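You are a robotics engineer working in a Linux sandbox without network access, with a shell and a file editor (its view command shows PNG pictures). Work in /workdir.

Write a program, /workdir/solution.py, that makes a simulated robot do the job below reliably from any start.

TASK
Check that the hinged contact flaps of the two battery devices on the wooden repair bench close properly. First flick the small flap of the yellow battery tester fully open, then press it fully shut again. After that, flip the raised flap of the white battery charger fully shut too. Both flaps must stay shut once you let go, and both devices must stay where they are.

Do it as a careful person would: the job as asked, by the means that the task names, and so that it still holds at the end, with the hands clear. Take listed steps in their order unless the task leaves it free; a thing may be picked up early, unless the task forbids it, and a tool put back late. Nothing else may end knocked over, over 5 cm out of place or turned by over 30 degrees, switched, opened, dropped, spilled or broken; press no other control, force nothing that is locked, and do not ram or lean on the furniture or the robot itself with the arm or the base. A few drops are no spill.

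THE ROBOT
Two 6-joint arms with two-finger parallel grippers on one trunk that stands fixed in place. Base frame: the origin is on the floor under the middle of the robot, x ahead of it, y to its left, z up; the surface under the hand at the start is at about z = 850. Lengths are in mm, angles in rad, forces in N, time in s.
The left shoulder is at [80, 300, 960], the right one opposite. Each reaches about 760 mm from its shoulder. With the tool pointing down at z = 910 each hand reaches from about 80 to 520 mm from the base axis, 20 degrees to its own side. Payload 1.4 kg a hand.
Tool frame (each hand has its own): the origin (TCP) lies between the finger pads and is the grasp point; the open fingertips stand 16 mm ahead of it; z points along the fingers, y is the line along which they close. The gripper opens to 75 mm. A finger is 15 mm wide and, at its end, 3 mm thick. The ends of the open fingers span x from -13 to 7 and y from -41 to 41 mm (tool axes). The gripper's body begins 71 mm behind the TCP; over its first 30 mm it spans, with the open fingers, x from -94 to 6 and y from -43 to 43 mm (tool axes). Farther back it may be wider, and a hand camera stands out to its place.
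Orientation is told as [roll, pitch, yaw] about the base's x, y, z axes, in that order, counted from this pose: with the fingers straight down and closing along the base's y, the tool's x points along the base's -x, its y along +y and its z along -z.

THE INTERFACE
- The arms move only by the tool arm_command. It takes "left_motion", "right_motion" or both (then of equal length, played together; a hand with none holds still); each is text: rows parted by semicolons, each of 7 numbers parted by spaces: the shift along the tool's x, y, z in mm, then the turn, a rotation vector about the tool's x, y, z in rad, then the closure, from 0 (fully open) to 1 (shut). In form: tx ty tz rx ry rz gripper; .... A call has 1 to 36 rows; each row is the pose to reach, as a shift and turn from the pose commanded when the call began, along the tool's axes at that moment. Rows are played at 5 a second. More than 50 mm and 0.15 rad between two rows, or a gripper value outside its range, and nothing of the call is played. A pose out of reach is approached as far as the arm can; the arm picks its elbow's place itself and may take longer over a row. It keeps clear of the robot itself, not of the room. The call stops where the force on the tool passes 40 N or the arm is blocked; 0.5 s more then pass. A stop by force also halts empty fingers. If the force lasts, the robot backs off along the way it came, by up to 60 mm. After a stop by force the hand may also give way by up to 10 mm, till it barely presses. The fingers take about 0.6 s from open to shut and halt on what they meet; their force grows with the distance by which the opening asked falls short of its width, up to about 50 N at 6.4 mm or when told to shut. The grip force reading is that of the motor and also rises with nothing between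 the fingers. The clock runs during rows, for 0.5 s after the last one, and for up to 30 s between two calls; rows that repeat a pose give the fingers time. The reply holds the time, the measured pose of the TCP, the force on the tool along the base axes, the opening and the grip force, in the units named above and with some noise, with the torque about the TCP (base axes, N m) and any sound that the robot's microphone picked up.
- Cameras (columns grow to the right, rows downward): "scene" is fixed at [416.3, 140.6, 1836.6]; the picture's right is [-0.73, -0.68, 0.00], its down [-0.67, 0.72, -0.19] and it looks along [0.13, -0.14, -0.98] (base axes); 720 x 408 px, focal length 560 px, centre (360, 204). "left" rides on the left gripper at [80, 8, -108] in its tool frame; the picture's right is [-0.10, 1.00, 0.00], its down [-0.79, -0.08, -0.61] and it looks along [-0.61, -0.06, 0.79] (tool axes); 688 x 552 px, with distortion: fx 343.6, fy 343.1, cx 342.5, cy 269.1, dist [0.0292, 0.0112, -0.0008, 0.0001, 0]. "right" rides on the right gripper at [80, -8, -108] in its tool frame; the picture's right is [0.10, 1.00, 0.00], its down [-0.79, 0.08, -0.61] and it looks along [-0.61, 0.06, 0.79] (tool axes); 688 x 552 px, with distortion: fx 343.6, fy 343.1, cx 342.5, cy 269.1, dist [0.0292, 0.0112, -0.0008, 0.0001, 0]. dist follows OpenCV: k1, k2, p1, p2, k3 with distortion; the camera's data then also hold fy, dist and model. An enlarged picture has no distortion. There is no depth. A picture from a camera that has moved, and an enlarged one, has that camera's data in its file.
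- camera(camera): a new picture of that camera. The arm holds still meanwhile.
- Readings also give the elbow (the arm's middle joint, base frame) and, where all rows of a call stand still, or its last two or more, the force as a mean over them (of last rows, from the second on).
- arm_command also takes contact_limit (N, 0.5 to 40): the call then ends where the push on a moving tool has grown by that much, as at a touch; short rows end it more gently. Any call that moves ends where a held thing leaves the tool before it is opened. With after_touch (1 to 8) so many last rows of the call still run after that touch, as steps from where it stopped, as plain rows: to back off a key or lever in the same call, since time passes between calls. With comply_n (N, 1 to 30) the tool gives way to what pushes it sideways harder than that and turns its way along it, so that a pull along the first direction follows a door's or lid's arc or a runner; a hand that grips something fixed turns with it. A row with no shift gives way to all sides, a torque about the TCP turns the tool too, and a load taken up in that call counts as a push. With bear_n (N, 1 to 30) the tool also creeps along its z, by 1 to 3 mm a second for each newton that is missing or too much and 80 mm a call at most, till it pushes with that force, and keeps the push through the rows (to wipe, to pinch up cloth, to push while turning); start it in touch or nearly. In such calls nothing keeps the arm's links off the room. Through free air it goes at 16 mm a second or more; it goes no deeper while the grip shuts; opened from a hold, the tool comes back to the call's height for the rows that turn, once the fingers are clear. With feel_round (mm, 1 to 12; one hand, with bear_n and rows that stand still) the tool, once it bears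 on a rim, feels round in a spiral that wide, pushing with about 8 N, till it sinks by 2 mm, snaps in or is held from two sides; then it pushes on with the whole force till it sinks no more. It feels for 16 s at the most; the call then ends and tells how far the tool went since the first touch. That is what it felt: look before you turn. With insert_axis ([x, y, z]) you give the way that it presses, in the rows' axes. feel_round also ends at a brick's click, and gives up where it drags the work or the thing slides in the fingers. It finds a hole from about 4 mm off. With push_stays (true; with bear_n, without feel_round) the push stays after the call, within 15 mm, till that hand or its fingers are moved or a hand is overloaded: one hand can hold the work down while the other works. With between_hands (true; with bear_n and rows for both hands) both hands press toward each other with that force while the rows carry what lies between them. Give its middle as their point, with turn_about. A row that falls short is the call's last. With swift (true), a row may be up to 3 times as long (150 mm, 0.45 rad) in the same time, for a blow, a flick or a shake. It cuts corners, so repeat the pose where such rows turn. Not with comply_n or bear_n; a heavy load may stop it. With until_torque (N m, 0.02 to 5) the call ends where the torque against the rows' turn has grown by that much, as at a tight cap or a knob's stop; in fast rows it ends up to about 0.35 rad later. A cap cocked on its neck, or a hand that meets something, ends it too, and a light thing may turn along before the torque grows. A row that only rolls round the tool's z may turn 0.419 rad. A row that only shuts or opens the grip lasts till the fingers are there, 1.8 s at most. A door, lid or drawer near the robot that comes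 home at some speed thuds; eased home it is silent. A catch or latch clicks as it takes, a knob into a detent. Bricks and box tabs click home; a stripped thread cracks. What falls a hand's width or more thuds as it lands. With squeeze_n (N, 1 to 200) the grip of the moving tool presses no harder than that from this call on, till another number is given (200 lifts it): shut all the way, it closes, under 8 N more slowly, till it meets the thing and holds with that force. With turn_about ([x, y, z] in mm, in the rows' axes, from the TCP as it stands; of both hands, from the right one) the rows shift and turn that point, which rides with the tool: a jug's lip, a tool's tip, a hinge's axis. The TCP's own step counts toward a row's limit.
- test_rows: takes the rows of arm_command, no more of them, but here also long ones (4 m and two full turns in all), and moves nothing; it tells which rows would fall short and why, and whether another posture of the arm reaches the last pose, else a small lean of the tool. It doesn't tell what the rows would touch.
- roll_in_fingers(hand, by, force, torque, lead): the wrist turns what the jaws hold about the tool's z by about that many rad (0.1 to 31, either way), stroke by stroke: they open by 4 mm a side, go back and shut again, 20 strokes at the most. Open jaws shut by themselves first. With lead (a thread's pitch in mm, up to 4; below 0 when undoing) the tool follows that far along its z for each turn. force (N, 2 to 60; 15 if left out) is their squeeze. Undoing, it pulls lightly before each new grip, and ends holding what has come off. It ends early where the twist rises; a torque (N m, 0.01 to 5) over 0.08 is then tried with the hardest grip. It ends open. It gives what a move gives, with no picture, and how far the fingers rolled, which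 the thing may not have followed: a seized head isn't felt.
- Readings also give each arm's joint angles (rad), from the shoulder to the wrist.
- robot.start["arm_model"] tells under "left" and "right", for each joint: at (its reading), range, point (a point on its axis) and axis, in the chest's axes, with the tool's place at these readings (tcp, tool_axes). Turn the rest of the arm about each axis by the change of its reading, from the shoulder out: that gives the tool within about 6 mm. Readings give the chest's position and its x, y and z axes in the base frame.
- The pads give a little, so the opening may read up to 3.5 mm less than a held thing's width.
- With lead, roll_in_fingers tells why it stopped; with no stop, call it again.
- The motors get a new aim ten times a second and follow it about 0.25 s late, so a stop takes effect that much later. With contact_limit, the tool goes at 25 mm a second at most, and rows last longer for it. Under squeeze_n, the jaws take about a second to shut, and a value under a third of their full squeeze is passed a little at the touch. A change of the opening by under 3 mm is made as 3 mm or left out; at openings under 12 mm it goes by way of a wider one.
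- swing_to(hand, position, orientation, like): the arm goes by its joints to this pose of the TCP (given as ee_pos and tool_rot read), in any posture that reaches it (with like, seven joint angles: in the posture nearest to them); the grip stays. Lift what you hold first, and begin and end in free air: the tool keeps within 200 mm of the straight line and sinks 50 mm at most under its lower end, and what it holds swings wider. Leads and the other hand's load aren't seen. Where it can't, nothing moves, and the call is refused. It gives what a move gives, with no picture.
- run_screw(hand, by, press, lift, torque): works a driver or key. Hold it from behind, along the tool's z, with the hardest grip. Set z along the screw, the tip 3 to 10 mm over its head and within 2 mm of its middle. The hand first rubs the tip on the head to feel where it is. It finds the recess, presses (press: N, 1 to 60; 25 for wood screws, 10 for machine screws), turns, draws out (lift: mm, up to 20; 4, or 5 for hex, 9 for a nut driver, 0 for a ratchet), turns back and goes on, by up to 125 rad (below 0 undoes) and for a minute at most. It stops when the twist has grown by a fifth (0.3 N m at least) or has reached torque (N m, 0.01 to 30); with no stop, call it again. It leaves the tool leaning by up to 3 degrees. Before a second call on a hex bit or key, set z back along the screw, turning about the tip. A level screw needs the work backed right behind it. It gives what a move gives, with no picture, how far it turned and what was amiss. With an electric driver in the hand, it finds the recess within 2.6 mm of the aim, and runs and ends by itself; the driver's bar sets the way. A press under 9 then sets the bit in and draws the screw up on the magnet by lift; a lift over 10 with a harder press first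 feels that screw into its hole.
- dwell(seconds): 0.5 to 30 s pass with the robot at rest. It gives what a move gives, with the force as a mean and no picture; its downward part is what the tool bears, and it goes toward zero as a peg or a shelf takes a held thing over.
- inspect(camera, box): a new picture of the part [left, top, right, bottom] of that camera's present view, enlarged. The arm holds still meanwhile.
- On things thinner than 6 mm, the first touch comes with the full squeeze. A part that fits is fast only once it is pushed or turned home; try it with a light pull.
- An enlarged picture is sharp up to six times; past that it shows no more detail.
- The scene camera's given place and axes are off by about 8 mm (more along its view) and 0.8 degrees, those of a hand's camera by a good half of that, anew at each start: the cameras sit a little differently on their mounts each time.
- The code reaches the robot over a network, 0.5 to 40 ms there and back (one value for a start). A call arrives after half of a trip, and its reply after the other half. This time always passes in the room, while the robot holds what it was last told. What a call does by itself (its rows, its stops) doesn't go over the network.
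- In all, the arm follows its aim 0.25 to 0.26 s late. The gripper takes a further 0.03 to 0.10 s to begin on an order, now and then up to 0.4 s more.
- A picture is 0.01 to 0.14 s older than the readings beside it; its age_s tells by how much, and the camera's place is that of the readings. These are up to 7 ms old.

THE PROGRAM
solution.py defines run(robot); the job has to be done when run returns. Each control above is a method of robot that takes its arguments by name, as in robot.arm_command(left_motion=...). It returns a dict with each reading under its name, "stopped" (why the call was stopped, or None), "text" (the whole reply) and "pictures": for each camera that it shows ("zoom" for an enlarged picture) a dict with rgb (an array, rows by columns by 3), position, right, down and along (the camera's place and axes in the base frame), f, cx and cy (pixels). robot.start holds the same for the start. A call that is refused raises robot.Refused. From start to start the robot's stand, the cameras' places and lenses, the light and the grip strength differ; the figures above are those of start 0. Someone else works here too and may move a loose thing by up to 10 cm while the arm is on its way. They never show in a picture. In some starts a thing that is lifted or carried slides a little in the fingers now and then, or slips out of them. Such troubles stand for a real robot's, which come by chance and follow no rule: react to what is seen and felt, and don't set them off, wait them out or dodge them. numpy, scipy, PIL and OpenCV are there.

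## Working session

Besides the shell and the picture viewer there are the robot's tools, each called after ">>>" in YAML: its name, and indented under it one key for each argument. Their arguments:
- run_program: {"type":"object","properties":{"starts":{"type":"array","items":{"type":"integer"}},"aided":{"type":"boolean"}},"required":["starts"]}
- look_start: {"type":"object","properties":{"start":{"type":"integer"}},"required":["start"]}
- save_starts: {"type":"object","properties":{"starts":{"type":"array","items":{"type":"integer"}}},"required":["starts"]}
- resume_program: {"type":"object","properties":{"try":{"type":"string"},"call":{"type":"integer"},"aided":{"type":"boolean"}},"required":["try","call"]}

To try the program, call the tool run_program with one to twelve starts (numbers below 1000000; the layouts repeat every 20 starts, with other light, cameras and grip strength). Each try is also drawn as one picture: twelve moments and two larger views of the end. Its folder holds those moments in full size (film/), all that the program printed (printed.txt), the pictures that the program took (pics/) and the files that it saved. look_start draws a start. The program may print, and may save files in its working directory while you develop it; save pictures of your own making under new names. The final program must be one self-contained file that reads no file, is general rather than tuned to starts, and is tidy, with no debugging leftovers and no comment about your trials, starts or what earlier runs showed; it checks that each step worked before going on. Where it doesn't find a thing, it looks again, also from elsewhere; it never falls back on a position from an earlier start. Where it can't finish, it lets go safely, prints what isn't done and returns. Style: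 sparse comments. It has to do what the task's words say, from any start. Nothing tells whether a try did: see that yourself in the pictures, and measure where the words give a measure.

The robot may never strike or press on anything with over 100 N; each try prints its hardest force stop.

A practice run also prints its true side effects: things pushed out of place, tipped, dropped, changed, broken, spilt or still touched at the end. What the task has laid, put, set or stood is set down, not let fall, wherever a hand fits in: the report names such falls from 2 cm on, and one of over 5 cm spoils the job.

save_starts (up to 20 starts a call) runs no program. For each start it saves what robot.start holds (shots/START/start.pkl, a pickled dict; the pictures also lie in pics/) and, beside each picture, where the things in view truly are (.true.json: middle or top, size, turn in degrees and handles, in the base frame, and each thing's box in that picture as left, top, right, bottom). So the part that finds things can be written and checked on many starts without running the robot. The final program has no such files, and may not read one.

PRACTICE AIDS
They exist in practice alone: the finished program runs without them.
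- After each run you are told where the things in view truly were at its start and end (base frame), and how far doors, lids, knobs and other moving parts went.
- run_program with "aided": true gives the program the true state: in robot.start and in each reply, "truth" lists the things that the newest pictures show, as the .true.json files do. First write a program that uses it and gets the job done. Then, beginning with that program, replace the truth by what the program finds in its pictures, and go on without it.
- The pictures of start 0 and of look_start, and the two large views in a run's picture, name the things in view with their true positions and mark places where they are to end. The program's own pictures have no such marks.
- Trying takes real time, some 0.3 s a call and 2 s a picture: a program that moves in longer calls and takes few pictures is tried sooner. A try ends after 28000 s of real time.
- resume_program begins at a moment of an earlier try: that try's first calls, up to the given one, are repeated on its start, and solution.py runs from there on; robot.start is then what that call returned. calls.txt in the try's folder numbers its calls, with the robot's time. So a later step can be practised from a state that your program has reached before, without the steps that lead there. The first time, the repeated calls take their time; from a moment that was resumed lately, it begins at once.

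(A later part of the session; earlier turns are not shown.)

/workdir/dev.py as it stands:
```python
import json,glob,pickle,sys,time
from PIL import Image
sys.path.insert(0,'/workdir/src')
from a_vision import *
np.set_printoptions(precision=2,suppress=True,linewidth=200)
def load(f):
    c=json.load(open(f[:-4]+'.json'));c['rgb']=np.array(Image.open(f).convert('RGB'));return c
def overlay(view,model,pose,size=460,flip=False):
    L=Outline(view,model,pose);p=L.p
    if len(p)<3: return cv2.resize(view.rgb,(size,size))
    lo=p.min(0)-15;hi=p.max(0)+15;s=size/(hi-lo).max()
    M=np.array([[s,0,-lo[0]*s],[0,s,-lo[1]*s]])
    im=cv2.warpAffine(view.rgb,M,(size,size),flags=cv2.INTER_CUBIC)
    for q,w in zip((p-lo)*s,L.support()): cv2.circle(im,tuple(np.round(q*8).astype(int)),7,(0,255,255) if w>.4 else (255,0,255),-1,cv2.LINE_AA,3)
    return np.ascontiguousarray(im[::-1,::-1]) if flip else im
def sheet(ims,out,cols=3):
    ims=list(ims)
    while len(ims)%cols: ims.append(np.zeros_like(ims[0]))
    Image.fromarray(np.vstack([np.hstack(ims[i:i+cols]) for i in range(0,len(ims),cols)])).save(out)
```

```bash
cd /workdir && ls && cat mk.sh && cat src/a_vision.py
```

```text
dev.py
fit0.pkl
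fitpar.py
lib0.py
looks.py
meas.py
mk.sh
models.py
mont.py
pics
reach.py
runs
shots
solution.py
src
start0
summ.py
t1.py
t2.py
tips.py
vis.py
cd /workdir; if [ "$1" = final ]; then cat src/a_vision.py src/b_motion.py > solution.py; else cat src/a_vision.py src/b_motion.py src/z_debug.py > solution.py; fi; python3 -m py_compile solution.py; rm -rf __pycache__
"""Opens and shuts the battery tester's flap, then shuts the charger's flap, with the tip of the shut fingers."""
import cv2
import numpy as np
from scipy.spatial.transform import Rotation

BENCH_Z = 850.0
UP = np.array([0.0, 0.0, 1.0])
SHUT, OPEN = np.radians(-3), np.radians(115)
FLAP_LENGTH, FLAP_THICK = 42.0, 4.0
NOSE = np.array([2.0, 0.0, 16.0])  # end of the shut fingers, tool frame

WOOD, GREY, BLACK, LCD = (190, 150, 98), (92, 93, 102), (28, 28, 30), (172, 190, 175)
OPPONENT = np.array([[1 / 3, 1 / 3, 1 / 3], [1.0, -1.0, 0.0], [0.5, 0.5, -1.0]], np.float32)


class Trouble(Exception):
    pass


def rot(v):
    return cv2.Rodrigues(np.array(v, float))[0]


def turn_of(R):
    return Rotation.from_matrix(R).as_rotvec()


def unit(v):
    return np.asarray(v, float) / np.linalg.norm(v)


# ---------------------------------------------------------------- shapes

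def box(x0, x1, y0, y1, z0, z1, r=0.0):
    lo, hi = np.array([x0, y0, z0]) + r, np.array([x1, y1, z1]) - r
    arc = np.linspace(0, np.pi / 2, 5 if r > 2 else 3 if r else 1)
    cap = np.unique(np.round([[np.cos(a) * np.cos(b), np.sin(a) * np.cos(b), np.sin(b)]
                              for a in arc for b in arc], 6), axis=0)
    signs = [np.array(s) * 2 - 1 for s in np.ndindex(2, 2, 2)]
    return np.vstack([np.where(s > 0, hi, lo) + r * s * cap for s in signs])


def drum(x, y, r, z0, z1):
    a = np.linspace(0, 2 * np.pi, 24, endpoint=False)
    return np.vstack([np.c_[x + r * np.cos(a), y + r * np.sin(a), np.full(24, z)] for z in (z0, z1)])


class Model:
    """A device as coloured convex parts; the origin is on the bench under the middle of its case."""

    def __init__(self, name, top, case, standing, pivot, ahead, width, contacts=()):
        self.name, self.top, self.case, self.standing = name, top, case, standing
        self.pivot, self.ahead, self.width = np.array(pivot, float), np.array(ahead, float), width
        self.axis = np.cross(self.ahead, UP)
        self.flap = box(-2, FLAP_LENGTH, -width / 2, width / 2, -FLAP_THICK / 2, FLAP_THICK / 2, 1)
        self.contacts = list(contacts)

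    def flap_axes(self, angle):
        return rot(self.axis * angle) @ np.c_[self.ahead, -self.axis, UP]

    def on_flap(self, angle, out, side=0.0, above=0.0):
        return self.pivot + self.flap_axes(angle) @ [out, side, above]

    def parts(self, angle, eye):
        """(points, colour, is on the flap), from back to front."""
        parts = [(P, colour, False) for P, colour in self.case]
        for group in sorted(self.standing, key=lambda g: -np.linalg.norm((g[0][0].mean(0) - eye)[:2])):
            parts += [(P, colour, False) for P, colour in group]
        if angle is not None:
            A = self.flap_axes(angle)
            marks = self.contacts if (eye - self.pivot) @ A[:, 2] < 0 else []
            parts += [(self.pivot + P @ A.T, colour, True) for P, colour in [(self.flap, GREY)] + marks]
        return parts


TESTER = Model(
    "tester", 26,
    case=[(box(-42, 42, -60, 60, 0, 26, 7), (215, 175, 40)),
          (box(-34.8, 35, -13, 53, 26, 26), (70, 68, 74)),
          (box(10, 26.2, -7.2, 47.2, 27.7, 27.7), LCD)],
    standing=[[(box(-17.5, -5.9, 10.2, 30, 25, 31, 1.5), (205, 55, 55))],
              [(drum(18.1, -36.2, 14.9, 26, 43.8), (40, 38, 40))],
              [(box(38.8, 44.5, -43.1, -29.3, 24, 78), GREY)]],
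    pivot=(42.4, -36.2, 80.8), ahead=(-1, 0, 0), width=24)

CHARGER = Model(
    "charger", 22,
    case=[(box(-75, 75, -55, 55, 0, 22.2, 6.7), (210, 207, 205)),
          (box(-17.6, 61.3, 8.9, 29.2, 22.2, 23.9), BLACK),
          (box(-15.6, 59.5, 11, 27.2, 23.9, 23.9), LCD)],
    standing=[[(box(-52.5, -37.1, 12.2, 23.8, 21, 27.4, 1.5), (65, 155, 75))],
              [(box(-6.8, 6.8, -53.5, -47.5, 20, 75), GREY)]]
    + [[(drum(x, -27.8, 14.8, 22.2, 40.1), GREY), (drum(x, -27.8, 8.1, 40.1, 40.1), BLACK)] for x in (-40, 40)],
    pivot=(0, -51.3, 76.8), ahead=(0, 1, 0), width=103.5,
    contacts=[(drum(24.4, y, 4.5, -2.6, -2.6), (190, 145, 45)) for y in (-40, 40)])


def finger_slice(z, pad=0.0):
    back = 16 - z
    half = np.interp(back, [0, 25, 50, 70], [3, 8, 18, 31]) + pad
    return box(max(-2 - 0.85 * back, -94) - pad, 6 + pad, -half, half, z + pad, z + pad)


HAND_OUTLINE = [np.vstack([finger_slice(a, 2.5), finger_slice(b, 2.5)]) for a, b in ((16, -9), (-9, -34), (-34, -54))]
HAND_OUTLINE.append(box(-94, 9, -48, 48, -101, -52))


class Pose:
    def __init__(self, R, t, angle=None):
        self.R, self.t, self.angle = R, np.array(t, float), angle

    def __call__(self, P):
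        return P @ self.R.T + self.t

    def back(self, P):
        return (P - self.t) @ self.R

    def with_angle(self, angle):
        return Pose(self.R, self.t, angle)

    @property
    def yaw(self):
        return np.arctan2(self.R[1, 0] - self.R[0, 1], self.R[0, 0] + self.R[1, 1])


# ---------------------------------------------------------------- pictures

class View:
    def __init__(self, pic):
        self.rgb = np.ascontiguousarray(pic["rgb"])
        self.h, self.w = self.rgb.shape[:2]
        self.f, self.c = float(pic["f"]), np.array([pic["cx"], pic["cy"]], float)
        self.R = Rotation.from_matrix(np.c_[pic["right"], pic["down"], pic["along"]]).as_matrix()
        self.pos = np.array(pic["position"], float)
        self.hidden = np.zeros((self.h, self.w), np.uint8)
        if pic.get("dist") is not None:
            K = np.array([[self.f, 0, self.c[0]], [0, self.f, self.c[1]], [0, 0, 1]])
            lens = K * [[1, 1, 1], [1, pic.get("fy", self.f) / self.f, 1], [1, 1, 1]]
            maps = cv2.initUndistortRectifyMap(lens, np.array(pic["dist"], float), None, K,
                                               (self.w, self.h), cv2.CV_32FC1)
            self.rgb = cv2.remap(self.rgb, *maps, cv2.INTER_LINEAR, borderMode=cv2.BORDER_REPLICATE)
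            self.hidden = cv2.remap(self.hidden, *maps, cv2.INTER_NEAREST, borderValue=1)
        self.img = cv2.GaussianBlur(self.rgb.astype(np.float32), (0, 0), 0.8) @ OPPONENT.T

    def project(self, P):
        X = (P - self.pos) @ self.R
        return self.c + self.f * X[..., :2] / np.maximum(X[..., 2:], 5.0)

    def ray(self, uv):
        return self.R @ unit(np.r_[(uv - self.c) / self.f, 1])

    def scale(self, p):
        return self.f / max((p - self.pos) @ self.R[:, 2], 5.0)

    def fill(self, img, P, value):
        uv = self.project(P)
        k = cv2.convexHull(uv.astype(np.float32), returnPoints=False).ravel()
        cv2.fillConvexPoly(img, np.round(uv[k] * 8).astype(np.int32), value, shift=3)
        return P[k], uv[k]


def paint(view, model, pose):
    parts = model.parts(pose.angle, pose.back(view.pos))
    ids = np.zeros((view.h, view.w), np.uint8)
    hulls = [view.fill(ids, pose(P), i + 1) for i, (P, _, _) in enumerate(parts)]
    colours = np.array([WOOD] + [colour for _, colour, _ in parts], np.float32) @ OPPONENT.T
    return ids, hulls, colours, parts


class Outline:
    """Visible points on the model's edges, with their normals and the change of colour across them."""

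    def __init__(self, view, model, pose, flap_only=False, gap=3.0):
        ids, hulls, colours, parts = paint(view, model, pose)
        rows = []
        for i, ((P, uv), (_, colour, on_flap)) in enumerate(zip(hulls, parts)):
            if flap_only and not on_flap:
                continue
            d = np.roll(uv, -1, 0) - uv
            size = np.linalg.norm(d, axis=1) + 1e-9
            ends = np.cumsum(size)
            s = np.arange(gap / 2, min(ends[-1], 6000), gap)
            k = np.searchsorted(ends, s)
            rest = ((ends[k] - s) / size[k])[:, None]
            X = P[k] * rest + np.roll(P, -1, 0)[k] * (1 - rest)
            p, n = view.project(X), np.c_[d[k, 1], -d[k, 0]] / size[k, None]
            ok = (p > 6).all(1) & (p < [view.w - 7, view.h - 7]).all(1)
            X, p, n = X[ok], p[ok], n[ok]
            inner, outer, hidden = (img[tuple(np.round(p + off * n).astype(int).T[::-1])]
                                    for img, off in ((ids, -1.5), (ids, 2.0), (view.hidden, 0)))
            step = colours[outer] - colours[i + 1]
            contrast = np.linalg.norm(step, axis=1)
            step /= np.maximum(contrast, 1)[:, None]
            if colour == GREY:
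                step[outer == 0] = 0  # anything may lie behind a tall part
            ok = (inner == i + 1) & (outer <= i) & (contrast > 20) & (hidden == 0)
            rows.append(np.c_[X, p, n, step, np.full(len(p), on_flap)][ok])
        rows = np.vstack(rows)
        self.view = view
        self.X, self.p, self.n, self.step = rows[:, :3], rows[:, 3:5], rows[:, 5:7], rows[:, 7:10]
        self.on_flap = rows[:, 10] > 0

    def edges(self, reach):
        """For each point: how far along its normal the picture's edge lies, and how clear that edge is."""
        if not len(self.p):
            return np.zeros(0), np.zeros(0)
        s = np.arange(-reach - 1, reach + 2, dtype=float)
        line = 0
        for aside in (-2, 0, 2):
            start = self.p + aside * self.n[:, ::-1] * [1, -1]
            grid = (start[:, None] + s[:, None] * self.n[:, None]).astype(np.float32)
            line = line + cv2.remap(self.view.img, grid, None, cv2.INTER_LINEAR, borderMode=cv2.BORDER_REPLICATE)
        slope, s = (line[:, 2:] - line[:, :-2]) / 6, s[1:-1]
        size = np.linalg.norm(slope, axis=2) + 1e-6
        along = np.maximum(np.einsum("nsc,nc->ns", slope, self.step), 0)
        g = np.where(self.step.any(1)[:, None], along ** 2 / size, 0.8 * size)
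        peak = np.zeros_like(g)
        peak[:, 1:-1] = g[:, 1:-1] * (g[:, 1:-1] >= g[:, :-2]) * (g[:, 1:-1] >= g[:, 2:])
        k = np.clip(np.argmax(np.sqrt(peak) * np.exp(-0.5 * (s / reach) ** 2), 1), 1, len(s) - 2)
        i = np.arange(len(k))
        a, b, c = g[i, k - 1], g[i, k], g[i, k + 1]
        shift = s[k] + np.clip(0.5 * (a - c) / np.minimum(a - 2 * b + c, -1e-6), -0.5, 0.5)
        return shift, np.clip((peak[i, k] - 1.5) / 4, 0, 1)

    def support(self, tolerance=1.0):
        px = max(1.3, tolerance * self.view.scale(self.X.mean(0))) if len(self.X) else 1.0
        shift, clear = self.edges(int(2 * px + 2))
        return clear * np.exp(-0.5 * (shift / px) ** 2)


def refine(view, model, pose, prior, leeway, reaches):
    """Pulls the outline onto the picture's edges; leeway: shift (3), turn (3) and flap angle."""
    W = np.diag(1 / np.square(leeway))
    for reach in reaches:
        line = Outline(view, model, pose)
        if len(line.X) < 30:
            break
        px = int(max(3, round(reach * view.scale(pose.t))))
        shift, clear = line.edges(px)
        C = (line.X - view.pos) @ view.R
        G = (np.c_[line.n, -(line.n * C[:, :2]).sum(1) / C[:, 2]] * view.f / C[:, 2:]) @ view.R.T
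        swing = np.cross(pose.R @ model.axis, line.X - pose(model.pivot))
        J = np.c_[G, np.cross(line.X - pose.t, G), (G * swing).sum(1) * line.on_flap]
        off = np.r_[prior.t - pose.t, turn_of(prior.R @ pose.R.T), 0]
        d = np.zeros(7)
        for spread in (0.7, 0.5, 0.35, 0.25, 0.25):
            w = clear / (1 + ((shift - J @ d) / (spread * px)) ** 2) ** 2 / (4 + px * px / 4)
            d = np.linalg.solve(J.T @ (J * w[:, None]) + W, J.T @ (w * shift) + W @ off)
        pose = Pose(rot(d[3:6]) @ pose.R, pose.t + d[:3], None if pose.angle is None else pose.angle + d[6])
    return pose


def fit(view, model, start, prior, leeway):
    """The device's pose near start and the share of its outline that the picture confirms.

    The pose's flap angle is None where the flap can't be made out."""
    pose = refine(view, model, start.with_angle(None), prior, leeway + [1], (8, 6, 5, 4, 3, 2, 2, 1.5))
    seen = Outline(view, model, pose).support()
    quality = seen.mean() if len(seen) > 100 else 0.0
    if quality < 0.45:
        return pose, quality
    angles = np.radians(np.arange(-6, 124, 3))
    votes = [(Outline(view, model, pose.with_angle(a), True, 2.0).support(1.3) - 0.5).sum() for a in angles]
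    whole = refine(view, model, pose.with_angle(angles[np.argmax(votes)]), prior, leeway + [0.2], (2, 1.5, 1.5))
    seen = Outline(view, model, whole, True).support()
    return (whole if len(seen) > 12 and seen.mean() > 0.6 else pose), quality


def match_near(view, model, pose):
    """Starting poses: the expected look of the device, slid over the picture at a few sizes and turns."""
    k, pad, found = min(1, 0.6 / view.scale(pose.t)), 30, []
    wood = OPPONENT @ np.array(WOOD, np.float32)
    hidden = view.hidden[..., None] > 0
    small = cv2.resize(np.where(hidden, wood, view.img), None, fx=k, fy=k, interpolation=cv2.INTER_AREA)
    small = cv2.copyMakeBorder(small, pad, pad, pad, pad, cv2.BORDER_CONSTANT, value=wood.tolist())
    for yaw in (-0.2, -0.1, 0, 0.1, 0.2):
        for size in (0.88, 1, 1.13):
            guess = Pose(pose.R @ rot(UP * yaw), view.pos + (pose.t - view.pos) * size)
            ids, _, colours, _ = paint(view, model, guess)
            rows, cols = np.nonzero(ids)
            if len(rows) < 500:
                continue
            x0, y0 = max(0, int(cols.min() * k) - 4), max(0, int(rows.min() * k) - 4)
            patch = cv2.resize(colours[ids], None, fx=k, fy=k, interpolation=cv2.INTER_AREA)
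            patch = patch[y0:int(rows.max() * k) + 5, x0:int(cols.max() * k) + 5]
            _, score, _, at = cv2.minMaxLoc(cv2.matchTemplate(small, patch, cv2.TM_CCOEFF_NORMED))
            uv = view.project(guess.t) + (np.array(at) - pad - [x0, y0]) / k
            D = rot(np.cross(unit(guess.t - view.pos), view.ray(uv)))
            found.append((score, Pose(D @ guess.R, view.pos + D @ (guess.t - view.pos))))
    return [guess for _, guess in sorted(found, key=lambda f: -f[0])[:3]]


def search_bench(view, model, cell=2.5, half=42):
    """Likely poses anywhere on the bench, best first, from a plan view of the picture."""
    xs, ys = np.arange(200, 1150, cell), np.arange(-750, 750, cell)
    grid = np.stack(np.broadcast_arrays(xs[None], ys[:, None], BENCH_Z + model.top), -1)
    wood = (OPPONENT @ np.array(WOOD)).tolist()
    plan = cv2.remap(view.img, view.project(grid).astype(np.float32), None, cv2.INTER_LINEAR, borderValue=wood)
    best, best_yaw = -1.0, 0.0
    for yaw in np.radians(np.arange(-180, 180, 7.5)):
        patch = np.full((2 * half + 1, 2 * half + 1, 3), wood, np.float32)
        for P, colour, _ in model.parts(None, np.zeros(3)):
            uv = cv2.convexHull(((P @ rot(UP * yaw).T)[:, :2] / cell + half).astype(np.float32))
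            cv2.fillConvexPoly(patch, np.round(uv * 8).astype(np.int32), (OPPONENT @ colour).tolist(), shift=3)
        score = cv2.matchTemplate(plan, cv2.GaussianBlur(patch, (0, 0), 1), cv2.TM_CCOEFF_NORMED)
        best_yaw, best = np.where(score > best, yaw, best_yaw), np.maximum(score, best)
    poses = []
    for _ in range(4):
        j, i = np.unravel_index(np.argmax(best), best.shape)
        poses += [Pose(rot(UP * (best_yaw[j, i] + flip)), [xs[i + half], ys[j + half], BENCH_Z]) for flip in (0, np.pi)]
        best[max(0, j - 16):j + 17, max(0, i - 16):i + 17] = -1
    return poses


def find_fingertip(view, tool, y):
    tip = view.project(tool(np.array([6, y, 16])))
    outward = unit(view.project(tool(np.array([12, y, 22]))) - tip)
    u, v = np.round(tip - 45).astype(int)
    patch = cv2.resize(view.img[v:v + 110, u:u + 90], None, fx=4, fy=4, interpolation=cv2.INTER_CUBIC)
    warm = patch[..., 0] / 2 + patch[..., 2]
    dark = (warm < np.percentile(warm, [6, 70]).mean()).astype(np.uint8)
    count, labels, stats, _ = cv2.connectedComponentsWithStats(dark)
    fingers = [k for k in range(1, count) if stats[k, 1] > 0 and stats[k, 1] + stats[k, 3] == len(labels)]
    if not fingers:
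        return None
    uv = (np.argwhere(labels == max(fingers, key=lambda k: stats[k, 4]))[:, ::-1] + 0.5) / 4 - 0.5 + [u, v]
    height = uv @ outward
    end = uv[height > height.max() - 2].mean(0)
    return end + outward * (height.max() - end @ outward)


def mount_error(view, tool, opening):
    """How far the hand's camera sits from its given place (tool axes), judged by the open fingertips."""
    A, b = [], []
    for y in (-opening / 2 - 1.5, opening / 2 + 1.5):
        uv = find_fingertip(view, tool, y)
        if uv is None:
            return None
        ray = view.ray(uv) @ tool.R
        A.append(np.eye(3) - np.outer(ray, ray))
        b.append(A[-1] @ ([6.3, y, 15.5] - tool.back(view.pos)))
    A, b = np.vstack(A), np.concatenate(b)
    error = np.linalg.lstsq(A, b, rcond=None)[0]
    return error if np.linalg.norm(A @ error - b) < 1.2 and np.linalg.norm(error) < 22 else None
```

```bash
cd /workdir && cat src/b_motion.py && cat src/z_debug.py && cat looks.py mont.py
```

```text
# ---------------------------------------------------------------- the arms

def attitude(heading, dip, side, roll=np.pi / 2):
    """Fingers along heading, dipped below level, and rolled so that the camera is on the right (side 1) or left."""
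    z = np.array([np.cos(dip) * np.cos(heading), np.cos(dip) * np.sin(heading), -np.sin(dip)])
    y = np.array([-np.sin(heading), np.cos(heading), 0])
    return np.c_[np.cross(y, z), y, z] @ rot(UP * -side * roll)


class Hand:
    def __init__(self, robot, name):
        self.robot, self.name = robot, name
        self.read(robot.start)
        arm = robot.start["arm_model"][name]
        self.joints = [i for i, (lo, hi) in enumerate(arm["range"]) if hi > lo]
        chest = Pose(np.array(robot.start["chest axes"]).T, robot.start["chest position"])
        self.at, self.range = np.array(arm["at"])[self.joints], np.array(arm["range"])[self.joints]
        self.points = chest(np.array(arm["point"])[self.joints])
        self.axes = np.array(arm["axis"])[self.joints] @ chest.R.T
        self.model_tool = Pose(chest.R @ np.array(arm["tool_axes"]).T, chest(np.array(arm["tcp"])))
        self.aim = self.tool
        self.rest = self.nose + [0, 0, 150]
        self.grip = 0.0
        self.camera = None
        self.out = False

    def read(self, reading):
        R = Rotation.from_euler("xyz", reading[self.name + "_tool_rot"]).as_matrix()
        self.reading, self.tool = reading, Pose(R * [-1, 1, -1], reading[self.name + "_ee_pos"])

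    @property
    def nose(self):
        return self.tool(NOSE)

    def bearing(self, p):
        return np.arctan2(*(p - self.points[0])[1::-1])

    def reaches(self, noses, R, bend):
        """Whether the nose gets to all these places with the joints off their ends and the elbow this much bent."""
        q = np.array([0, 0.4, 1.6, 0, self.range[4].mean(), 0])
        for nose in noses:
            for _ in range(40):
                A, t, axes, points = np.eye(3), np.zeros(3), [], []
                for point, axis, change in zip(self.points, self.axes, q - self.at):
                    points.append(A @ point + t)
                    axes.append(A @ axis)
                    Q = rot(axis * change)
                    A, t = A @ Q, t + A @ (point - Q @ point)
                p = A @ self.model_tool(NOSE) + t
                miss = np.r_[nose - p, 200 * turn_of(R @ (A @ self.model_tool.R).T)]
                if np.linalg.norm(miss) < 0.5:
                    break
                J = np.r_[np.cross(axes, p - np.array(points)).T, 200 * np.array(axes).T]
                step = np.linalg.solve(J.T @ J + 50 * np.eye(6), J.T @ miss)
                q = np.clip(q + step * min(1, 0.4 / abs(step).max()), *self.range.T)
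            else:
                return False
            if q[2] < bend or min((q - self.range[:, 0]).min(), (self.range[:, 1] - q).min()) < 0.12:
                return False
        return True

    def move(self, noses, R=None, pace=35.0):
        """Takes the nose's aim through these places, pace mm a row, turning to R on the way."""
        way = np.vstack([self.aim(NOSE), *noses])
        turn = np.zeros(3) if R is None else turn_of(self.aim.R.T @ R)
        legs = np.linalg.norm(np.diff(way, axis=0), axis=1) + 1e-6
        share = np.r_[0, np.cumsum(legs)] / legs.sum()
        counts = np.ceil(np.maximum(legs / pace, np.diff(share) * np.linalg.norm(turn) / 0.12)).astype(int)
        poses = []
        for i, count in enumerate(counts):
            for s in np.arange(1, count + 1) / count:
                A = self.aim.R @ rot(turn * (share[i] + s * (share[i + 1] - share[i])))
                poses.append(Pose(A, way[i] + s * (way[i + 1] - way[i]) - A @ NOSE))
        poses.append(poses[-1])
        for first in range(0, len(poses), 36):
            batch = poses[first:first + 36]
            rows = ";".join(" ".join(f"{v:.4f}" for v in [*self.aim.back(p.t), *turn_of(self.aim.R.T @ p.R), self.grip])
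                            for p in batch)
            self.read(self.robot.arm_command(**{self.name + "_motion": rows}))
            self.aim = batch[-1]
            if self.reading["stopped"] or "out of reach" in self.reading["text"]:
                self.aim = self.tool
                raise Trouble(f"the {self.name} arm fell short: {self.reading['stopped'] or 'out of reach'}")

    def settle(self, nose, within=1.5):
        """Takes out what the soft joints leave between the aim and the reading."""
        for _ in range(5):
            miss = nose - self.nose
            if np.linalg.norm(miss) < within:
                return
            self.move([self.aim(NOSE) + 0.7 * miss], pace=3)
        if np.linalg.norm(nose - self.nose) > 6:
            raise Trouble(f"the {self.name} hand does not get to its place")

    def follow(self, noses, pace):
        """Like move, but keeps the offset that the last settling found."""
        offset = self.aim(NOSE) - self.nose
        self.move([nose + offset for nose in noses], pace=pace)

    def picture(self):
        return View(self.robot.camera(camera=self.name)["pictures"][self.name])

    def view(self):
        view = self.picture()
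        view.R, view.pos = self.tool.R @ self.camera.R, self.tool(self.camera.t)
        for P in HAND_OUTLINE:
            view.fill(view.hidden, self.tool(P), 1)
        return view

    def get_ready(self):
        """Calibrates the camera on the open fingertips, then lifts the hand and shuts it."""
        if self.camera is not None:
            return
        view, start = View(self.robot.start["pictures"][self.name]), self.nose
        for shift in (None, [20, 0, 40], [30, 25, 60], [30, -25, 60]):
            if shift:
                self.move([start + shift])
                view = self.picture()
            error = mount_error(view, self.tool, self.reading[self.name + "_gripper_width"])
            if error is not None:
                break
        self.camera = Pose(self.tool.R.T @ view.R, self.tool.back(view.pos) + (0 if error is None else error))
        self.grip = 1.0
        self.move([start + [0, 0, 70]])
        self.move([self.rest], attitude(0, 0.9, 1, 0))

    def withdraw(self):
        if self.out:
            back = -unit(self.tool.R[:, 2] * [1, 1, 0])
            here = self.aim(NOSE)
            self.move([here + 25 * back + 8 * UP, np.r_[(here + 60 * back)[:2], max(here[2], self.rest[2])]], pace=15)
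            self.move([self.rest], attitude(0, 0.9, 1, 0))
            self.out = False


# ---------------------------------------------------------------- the job

FINGER_POINTS = np.vstack([np.linspace(a, b, 12) for z in range(16, -55, -3)
                           for a, b in zip(finger_slice(z)[[0, 2, 6, 4]], finger_slice(z)[[2, 6, 4, 0]])]) - NOSE


class Device:
    """Where a device is, as the working arm's readings count it, and how its flap stands."""

    def __init__(self, robot, model):
        self.robot, self.model = robot, model
        self.place, self.lean, self.angle = None, np.eye(3), None

    def survey(self):
        view = View(self.robot.camera(camera="scene")["pictures"]["scene"])
        leeway = [30, 30, 8, 0.015, 0.015, 0.2]
        pose, quality = max((fit(view, self.model, p, p, leeway) for p in search_bench(view, self.model)),
                            key=lambda found: found[1])
        if quality < 0.62:
            raise Trouble(f"the {self.model.name} is not in the scene picture")
        self.place, self.lean = Pose(rot(UP * pose.yaw), np.r_[pose.t[:2], BENCH_Z]), np.eye(3)
        self.angle = pose.angle

    def look(self, hand):
        """Measures the device against the fingers; tells how far it is from where it was expected."""
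        view, nose = hand.view(), hand.nose
        expected = Pose(self.lean @ self.place.R, nose + self.lean @ (self.place.t - nose))
        leeway = [30, 30, 30, 0.1, 0.1, 0.1]
        pose, quality = max((fit(view, self.model, p, expected, leeway)
                             for p in [expected] + match_near(view, self.model, expected)), key=lambda found: found[1])
        if quality < 0.6:
            raise Trouble(f"the hand's camera does not see the {self.model.name}")
        place = Pose(self.place.R, nose - self.place.R @ pose.back(nose))
        change = np.linalg.norm(place.t - self.place.t)
        self.place, self.lean, self.angle = place, pose.R @ place.R.T, pose.angle
        return change

    def at(self, ahead, side, up):
        """A place counted from the middle of the hinge."""
        return self.place(self.model.on_flap(0, ahead, side, up))

    @property
    def heading(self):
        """The level direction in which the flap opens."""
        return np.arctan2(*(self.place.R @ -self.model.ahead)[1::-1])


def opening_way(device, angles, radius=32.0):
    """Where the nose bears on the flap's underside at these angles."""
    return [device.place(device.model.on_flap(a, radius, 0, -FLAP_THICK / 2 - 2)) for a in angles]


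def plan_opening(device, hands):
    """A hand and an attitude that put the thin side of the fingers under the flap's free end."""
    places = [device.at(90, 0, 65), device.at(30, 0, -22), *opening_way(device, [OPEN + 0.2])]
    for bend in (1.0, 0.75):
        for hand in hands:
            side = 1 if hand.name == "left" else -1
            for dip in np.radians([25, 20, 16]):
                for slant in np.radians([20, 10, 30, 0, 40, -10, -20, -30]):
                    R = attitude(device.heading - side * slant, dip, side)
                    if hand.reaches(places, R, bend):
                        return hand, R
    raise Trouble(f"no hand reaches under the {device.model.name}'s flap")


def behind_flap(device, R, angle):
    """Where the nose stands just behind the raised flap, counted from the hinge: ahead, side, up."""
    model = device.model
    hinge = device.place.R @ model.flap_axes(0)
    side = -np.sign(R[:, 2] @ hinge[:, 1]) * max(model.width / 2 - 30, model.width / 10)
    fingers = FINGER_POINTS @ R.T @ hinge
    fingers = np.vstack([fingers + [0, side, up] for up in (26, 33, 40)])
    to_flap = model.flap_axes(0).T @ model.flap_axes(angle)
    half = np.array([FLAP_LENGTH, model.width, FLAP_THICK]) / 2
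    for ahead in np.arange(-20.0, -70, -1):
        outside = np.abs((fingers + [ahead, 0, 0]) @ to_flap - [half[0], 0, 0]) - half
        if np.linalg.norm(np.maximum(outside, 0), axis=1).min() > 7:
            break
    return ahead, side, 26.0


def plan_shutting(device, hands):
    """A hand and an attitude that bring the straight side of the fingers behind the flap."""
    options = []
    for hand in hands:
        side = 1 if hand.name == "left" else -1
        for slant in np.radians(np.arange(30, 150, 5)):
            heading = device.heading - side * slant
            swerve = abs(np.angle(np.exp(1j * (heading - hand.bearing(device.at(0, 0, 0))))))
            for dip in np.radians(np.arange(15, 50, 5)):
                if swerve < 1.0:
                    merit = 2.5 * min(np.sin(slant), 0.7) + 1.3 * dip - 0.2 * swerve - 0.3 * hands.index(hand)
                    options.append((merit, hand, attitude(heading, dip, side, np.radians(70))))
    options.sort(key=lambda option: -option[0])
    for bend in (1.0, 0.75):
        for _, hand, R in options:
            if hand.reaches([device.at(-20, 0, 26)], R, bend):
                ahead, side, up = behind_flap(device, R, OPEN)
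                if hand.reaches([device.at(ahead, side, up), device.at(ahead, side, 65), device.at(30, side, 0)], R, bend):
                    return hand, R
    raise Trouble(f"no hand reaches behind the {device.model.name}'s flap")


def viewpoint(device, R):
    return device.at(0, 0, 85) - 75 * unit(R[:, 2] * [1, 1, 0])


def come_and_look(device, hand, R):
    hand.get_ready()
    hand.out = True
    hand.move([viewpoint(device, R)], device.lean @ R)
    device.look(hand)


def open_flap(device, hands):
    hand, R = plan_opening(device, hands)
    come_and_look(device, hand, R)
    ready = lambda: device.at(68, 0, -22)
    hand.move([device.at(80, 0, 30), ready()], device.lean @ R, pace=20)
    hand.settle(ready(), 3)
    device.look(hand)
    hand.settle(ready())
    hand.follow([device.at(31, 0, -22)], pace=8)
    hand.settle(device.at(31, 0, -22), 2.5)
    hand.follow(opening_way(device, np.radians(np.arange(0, 101, 20))), pace=14)
    hand.settle(opening_way(device, [np.radians(100)])[0])
    hand.follow(opening_way(device, [OPEN]), pace=3)
    hand.settle(opening_way(device, [OPEN])[0], 1.0)
    hand.move([device.at(25, 0, 45), viewpoint(device, R)], pace=20)
    device.look(hand)
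    return hand


def shut_flap(device, hands):
    hand, R = plan_shutting(device, hands)
    come_and_look(device, hand, R)
    ahead, side, up = behind_flap(device, R, OPEN)
    hand.move([device.at(ahead, side, 65)], device.lean @ R, pace=20)
    hand.settle(device.at(ahead, side, 65), 3)
    device.look(hand)
    hand.settle(device.at(ahead, side, 60))
    hand.follow([device.at(ahead, side, up)], pace=8)
    hand.settle(device.at(ahead, side, up), 2.5)
    hand.follow([device.at(12, side, up), device.at(30, side, 14)], pace=7)
    hand.settle(device.at(30, side, 12))
    hand.follow([device.at(30, side, 0.5)], pace=3)
    hand.move([device.at(30, side, 40), viewpoint(device, R)], pace=20)
    device.look(hand)
    return hand


def run(robot):
    left, right = Hand(robot, "left"), Hand(robot, "right")
    tester, charger = Device(robot, TESTER), Device(robot, CHARGER)
    tester.survey()
    open_flap(tester, [left, right])
    shut_flap(tester, [left, right]).withdraw()
    charger.survey()
    shut_flap(charger, [right, left]).withdraw()


# ---- debugging wrapper (not part of the final program)
import pickle as _pk
np.set_printoptions(precision=1, suppress=True, linewidth=200)
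_log = []
def _truth(r):
    out = ''
    for x in r.get('truth') or []:
        if 'contact flap' in x['name']: out += ' %s=%.1f' % (x['name'].replace('battery ', '')[:4], x['now'])
        if x['name'] in ('battery tester', 'battery charger'): out += ' %s%s/%s/%s' % (x['name'][8:9], [int(v) for v in x['centre']], int(x['yaw']), x['tilt'])
    return out
_dev = []
def _rel(h):
    if not _dev: return ''
    d = _dev[-1]
    return (d.place.back(h.nose) - d.model.pivot) @ d.model.flap_axes(0)
_move = Hand.move
def _dmove(self, noses, R=None, pace=35.0, **k):
    try: _move(self, noses, R, pace, **k)
    finally:
        r = self.reading
        print('  t=%.1f %s aim' % (r['t'], self.name[0]), self.aim(NOSE), 'rel', _rel(self), 'off', self.nose - self.aim(NOSE), 'F', r[self.name + '_wrist_force'], _truth(r), [l for l in r['text'].split('\n') if 'heard' in l or 'reach' in l], r['stopped'] or '')
Hand.move = _dmove
_fit = fit
_last = []
def fit(view, model, start, prior, leeway):
    p, q = _fit(view, model, start, prior, leeway)
    _last.append((q, p, view))
    return p, q
def _keep(model, tag):
    if not _last: return 0
    q, p, v = max(_last, key=lambda f: f[0])
    _log.append(dict(tag=tag, model=model.name, rgb=v.rgb, hidden=v.hidden, f=v.f, c=v.c, R=v.R, pos=v.pos, pR=p.R, pt=p.t, angle=p.angle, q=q))
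    del _last[:]
    return q
_look = Device.look
def _dlook(self, hand, *a, **k):
    _dev.append(self); old = self.place.t; n0 = hand.nose
    try: return _look(self, hand, *a, **k)
    finally:
        q = _keep(self.model, 'look')
        print('LOOK %d' % (len(_log) - 1), self.model.name, 'q=%.2f' % q, 'place', self.place.t, 'change', self.place.t - old, 'lean', np.degrees(turn_of(self.lean)), 'angle', None if self.angle is None else round(float(np.degrees(self.angle)), 1), _truth(hand.reading))
Device.look = _dlook
_survey = Device.survey
def _dsurvey(self, *a, **k):
    try: return _survey(self, *a, **k)
    finally:
        q = _keep(self.model, 'survey')
        print('SURVEY %d' % (len(_log) - 1), self.model.name, 'q=%.2f' % q, self.place and (self.place.t, round(float(np.degrees(self.place.yaw)), 1)), self.angle and round(float(np.degrees(self.angle)), 1))
Device.survey = _dsurvey
def _wrap_plan(f):
    def g(*a, **k):
        r = f(*a, **k); R = r[1]
        print('PLAN', f.__name__, r[0].name, 'heading %.0f dip %.0f' % (np.degrees(np.arctan2(R[1, 2], R[0, 2])), np.degrees(np.arcsin(-R[2, 2]))))
        return r
    return g
plan_opening, plan_shutting = _wrap_plan(plan_opening), _wrap_plan(plan_shutting)
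_run = run
def run(robot):
    try: _run(robot)
    finally: _pk.dump(_log, open('looks.pkl', 'wb'))
from dev import *
def toview(d):
    v=View(dict(rgb=d['rgb'],f=d['f'],cx=d['c'][0],cy=d['c'][1],right=d['R'][:,0],down=d['R'][:,1],along=d['R'][:,2],position=d['pos']));v.hidden=d['hidden'];return v
def getlog(run): return pickle.load(open(glob.glob(f'runs/{run}*/**/looks.pkl',recursive=True)[0],'rb'))
def draw(d,size=440):
    v=toview(d);M=TESTER if d['model']=='tester' else CHARGER
    v.rgb=v.rgb.copy();cv2.drawContours(v.rgb,cv2.findContours(v.hidden,cv2.RETR_LIST,cv2.CHAIN_APPROX_NONE)[0],-1,(255,0,0),1)
    im=overlay(v,M,Pose(d['pR'],d['pt'],d['angle']),size)
    if d['tag']=='look':
        u=v.R.T@UP;k=int(round(np.arctan2(u[0],-u[1])/(np.pi/2)))%4;im=np.ascontiguousarray(np.rot90(im,k))
    return im
if __name__=='__main__':
    ims=[]
    for a in sys.argv[1:]:
        run,_,idx=a.partition(':');L=getlog(run)
        for i in ([int(i) for i in idx.split(',')] if idx else [i for i,d in enumerate(L) if d['tag']=='look']):
            im=draw(L[i],360);cv2.putText(im,f'{run}:{i}',(4,14),0,.5,(255,255,0),1);ims.append(im)
    sheet(ims,'/tmp/a.png',4)
import sys,glob
from PIL import Image,ImageDraw
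def mont(fs,out,cols=3,sc=1.,flip=True):
    ims=[]
    for f in fs:
        im=Image.open(f).convert('RGB')
        if flip and ('left' in f or 'right' in f): im=im.rotate(180)
        im=im.resize((int(im.width*sc),int(im.height*sc)),Image.LANCZOS)
        ImageDraw.Draw(im).text((3,3),'/'.join(f.split('/')[-3::2]),fill=(255,255,0));ims.append(im)
    w=max(i.width for i in ims);h=max(i.height for i in ims)
    W=Image.new('RGB',(w*cols,h*((len(ims)+cols-1)//cols)))
    for i,im in enumerate(ims): W.paste(im,(i%cols*w,i//cols*h))
    W.save(out)
if __name__=='__main__': mont(sys.argv[4:],sys.argv[1],int(sys.argv[2]),float(sys.argv[3]))
```

```bash
cd /workdir && cat dev.py && ls runs runs/006* runs/007* && cat runs/006*/printed.txt | cut -c1-260
```

```text
import json,glob,pickle,sys,time
from PIL import Image
sys.path.insert(0,'/workdir/src')
from a_vision import *
np.set_printoptions(precision=2,suppress=True,linewidth=200)
def load(f):
    c=json.load(open(f[:-4]+'.json'));c['rgb']=np.array(Image.open(f).convert('RGB'));return c
def overlay(view,model,pose,size=460,flip=False):
    L=Outline(view,model,pose);p=L.p
    if len(p)<3: return cv2.resize(view.rgb,(size,size))
    lo=p.min(0)-15;hi=p.max(0)+15;s=size/(hi-lo).max()
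    M=np.array([[s,0,-lo[0]*s],[0,s,-lo[1]*s]])
    im=cv2.warpAffine(view.rgb,M,(size,size),flags=cv2.INTER_CUBIC)
    for q,w in zip((p-lo)*s,L.support()): cv2.circle(im,tuple(np.round(q*8).astype(int)),7,(0,255,255) if w>.4 else (255,0,255),-1,cv2.LINE_AA,3)
    return np.ascontiguousarray(im[::-1,::-1]) if flip else im
def sheet(ims,out,cols=3):
    ims=list(ims)
    while len(ims)%cols: ims.append(np.zeros_like(ims[0]))
    Image.fromarray(np.vstack([np.hstack(ims[i:i+cols]) for i in range(0,len(ims),cols)])).save(out)
runs:
002_start0
003_start0
004_start0
005_start0
006_start0
007_start0

runs/006_start0:
calls.txt
film
film.png
looks.pkl
pics
printed.txt
solution.py

runs/007_start0:
calls.txt
film
film.png
pics
printed.txt
solution.py
SURVEY 0 tester q=0.90 (array([615.8, 195.1, 850. ]), -0.1) -2.2
PLAN plan_opening left heading -20 dip 25
  t=3.4 l aim [396.2 300.6 939.6] off [-1.3 -0.5 -5.2] F [-2.2, -0.3, -2.3]  test=-3.0 char=115.0 t[611, 200, 889]/-90/0 c[610, -10, 888]/180/1 [] 
  t=5.3 l aim [ 396.2  300.6 1019.6] off [ 0.2 -0.4 -0.7] F [2.2, -1.1, 2.2]  test=-3.0 char=115.0 t[611, 200, 889]/-90/0 c[610, -10, 888]/180/1 [] 
  t=8.4 l aim [ 587.7  184.6 1015.8] off [-1.6  1.6  3.5] F [0.5, 1.0, 1.2]  test=-3.0 char=115.0 t[611, 200, 889]/-90/0 c[610, -10, 888]/180/1 [] 
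LOOK 1 tester q=0.90 place [608.2 200.3 856.3] change [-7.6  5.3  6.3] creep [-0.6  1.2 -0.6] lean [-2.7 -1.   0.8] angle -2.0  test=-3.0 char=115.0 t[611, 200, 889]/-90/0 c[610, -10, 888]/180/1
  t=11.1 l aim [582.5 164.2 915.1] off [0.8 1.5 4.8] F [-0.3, 0.9, 3.4]  test=-3.0 char=115.0 t[611, 200, 889]/-90/0 c[610, -10, 888]/180/1 [] 
  t=12.2 l aim [582.  163.2 911.7] off [1.4 1.9 5.4] F [-0.7, 1.4, 2.4]  test=-3.0 char=115.0 t[611, 200, 889]/-90/0 c[610, -10, 888]/180/1 [] 
LOOK 2 tester q=0.91 place [608.7 201.3 857.3] change [0.5 1.  1.1] creep [-0.8  1.2 -0.4] lean [-3.  -0.9  0.6] angle -2.9  test=-3.0 char=115.0 t[611, 200, 889]/-90/0 c[610, -10, 888]/180/1
  t=14.5 l aim [619.3 161.9 911.2] off [-0.8 -0.1  4.6] F [-4.0, 0.2, 1.7]  test=-3.0 char=115.0 t[611, 200, 889]/-90/0 c[610, -10, 888]/180/1 [] 
  t=15.5 l aim [620.4 164.2 911.4] off [-0.9 -0.5  4.1] F [-2.8, -0.7, -0.3]  test=-3.0 char=115.0 t[611, 200, 889]/-90/0 c[610, -10, 888]/180/1 [] 
  t=17.6 l aim [653.5 165.5 966.3] off [-1.1 -1.2  7.4] F [-4.2, 0.0, 0.8]  test=115.0 char=115.0 t[612, 200, 889]/-89/0 c[610, -10, 888]/180/1 ['heard: thud'] 
  t=18.6 l aim [653.6 166.  964. ] off [-0.4 -1.1  4.8] F [-4.7, -0.4, 0.2]  test=115.0 char=115.0 t[612, 200, 889]/-89/0 c[610, -10, 888]/180/1 [] 
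  t=19.5 l aim [653.2 166.  965.1] off [ 0.1 -0.8  3.9] F [-2.1, -0.9, 1.1]  test=115.0 char=115.0 t[612, 200, 889]/-89/0 c[610, -10, 888]/180/1 [] 
  t=20.4 l aim [652.7 165.9 966. ] off [ 0.5 -0.8  2.9] F [-1.3, -0.2, 0.4]  test=115.0 char=115.0 t[612, 200, 889]/-89/0 c[610, -10, 888]/180/1 [] 
  t=21.4 l aim [652.3 165.8 967. ] off [ 0.7 -0.6  1.6] F [-1.7, 0.1, -0.9]  test=115.0 char=115.0 t[612, 200, 889]/-89/0 c[610, -10, 888]/180/1 [] 
  t=22.3 l aim [652.  165.7 968.3] off [ 0.7 -0.6 -0.5] F [-2.0, 0.2, -0.2]  test=115.0 char=115.0 t[612, 200, 889]/-89/0 c[610, -10, 888]/180/1 [] 
  t=23.7 l aim [660.2 165.6 969.3] off [-0.9 -0.8  5.7] F [-5.7, 0.6, -0.3]  test=115.0 char=115.0 t[612, 200, 889]/-89/0 c[610, -10, 888]/180/1 [] 
  t=24.8 l aim [661.3 165.7 965. ] off [-1.4 -0.8  4.9] F [-3.9, -0.1, 1.8]  test=115.0 char=115.0 t[612, 200, 889]/-89/0 c[610, -10, 888]/180/1 [] 
  t=25.8 l aim [662.  165.7 964.2] off [-1.7 -1.   5.6] F [-4.9, -0.5, 0.7]  test=115.0 char=115.0 t[612, 199, 889]/-89/0 c[610, -10, 888]/180/1 [] 
  t=26.7 l aim [662.4 165.9 963.5] off [-2.1 -0.9  6.4] F [-4.9, -0.7, 1.2]  test=115.0 char=115.0 t[612, 199, 889]/-89/0 c[610, -10, 888]/180/1 [] 
  t=27.6 l aim [662.8 165.9 962.8] off [-1.9 -1.3  6.8] F [-5.3, -0.2, 0.8]  test=115.0 char=115.0 t[612, 199, 889]/-89/0 c[610, -10, 888]/180/1 [] 
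  t=29.8 l aim [ 580.6  190.8 1023.1] off [ 3.5 -1.5 -2. ] F [6.6, -0.9, -1.2]  test=115.0 char=115.0 t[612, 199, 889]/-89/0 c[610, -10, 888]/180/1 [] 
LOOK 3 tester q=0.97 place [610.1 202.1 857.4] change [1.5 0.8 0. ] creep [-0.6  1.2 -0.1] lean [-2.7 -1.   1.8] angle 117.8  test=115.0 char=115.0 t[612, 199, 889]/-89/0 c[610, -10, 888]/180/1
PLAN plan_shutting left heading -40 dip 15
  t=33.0 l aim [ 595.1  214.1 1023.2] off [-1.6 -1.6  1.6] F [0.9, -0.2, 0.5]  test=115.0 char=115.0 t[612, 199, 889]/-89/0 c[610, -10, 888]/180/1 [] 
LOOK 4 tester q=0.97 place [609.1 201.2 856.6] change [-1.1 -0.8 -0.8] creep [-0.4  0.9 -0.3] lean [-1.9  0.5  1. ] angle 115.6  test=115.0 char=115.0 t[612, 199, 889]/-89/0 c[610, -10, 888]/180/1
  t=35.5 l aim [ 702.4  167.2 1002.4] off [-1.5  2.1  6.9] F [3.8, -0.2, 1.9]  test=115.0 char=115.0 t[612, 199, 889]/-89/0 c[610, -10, 888]/180/1 [] 
  t=36.6 l aim [703.4 165.8 997.6] off [-2.   2.8  6.7] F [-3.7, 0.6, 0.7]  test=115.0 char=115.0 t[612, 199, 889]/-89/0 c[610, -10, 888]/180/1 [] 
LOOK 5 tester q=0.25 place [609.1 201.2 856.6] change [0. 0. 0.] creep [-0.3  0.9 -0.5] lean [-1.9  0.5  1. ] angle 115.6  test=115.0 char=115.0 t[612, 199, 889]/-89/0 c[610, -10, 888]/180/1
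Traceback (most recent call last):
  File "solution.py", line 702, in run
    try: _run(robot)
         ~~~~^^^^^^^
  File "solution.py", line 644, in run
    shut_flap(tester, [left, right]).withdraw()
    ~~~~~~~~~^^^^^^^^^^^^^^^^^^^^^^^
  File "solution.py", line 627, in shut_flap
    device.look(hand)
    ~~~~~~~~~~~^^^^^^
  File "solution.py", line 681, in _dlook
    try: return _look(self, hand, *a, **k)
                ~~~~~^^^^^^^^^^^^^^^^^^^^^
  File "solution.py", line 518, in look
    raise Trouble(f"the hand's camera does not see the {self.model.name}")
<run_path>.Trouble: the hand's camera does not see the tester
```

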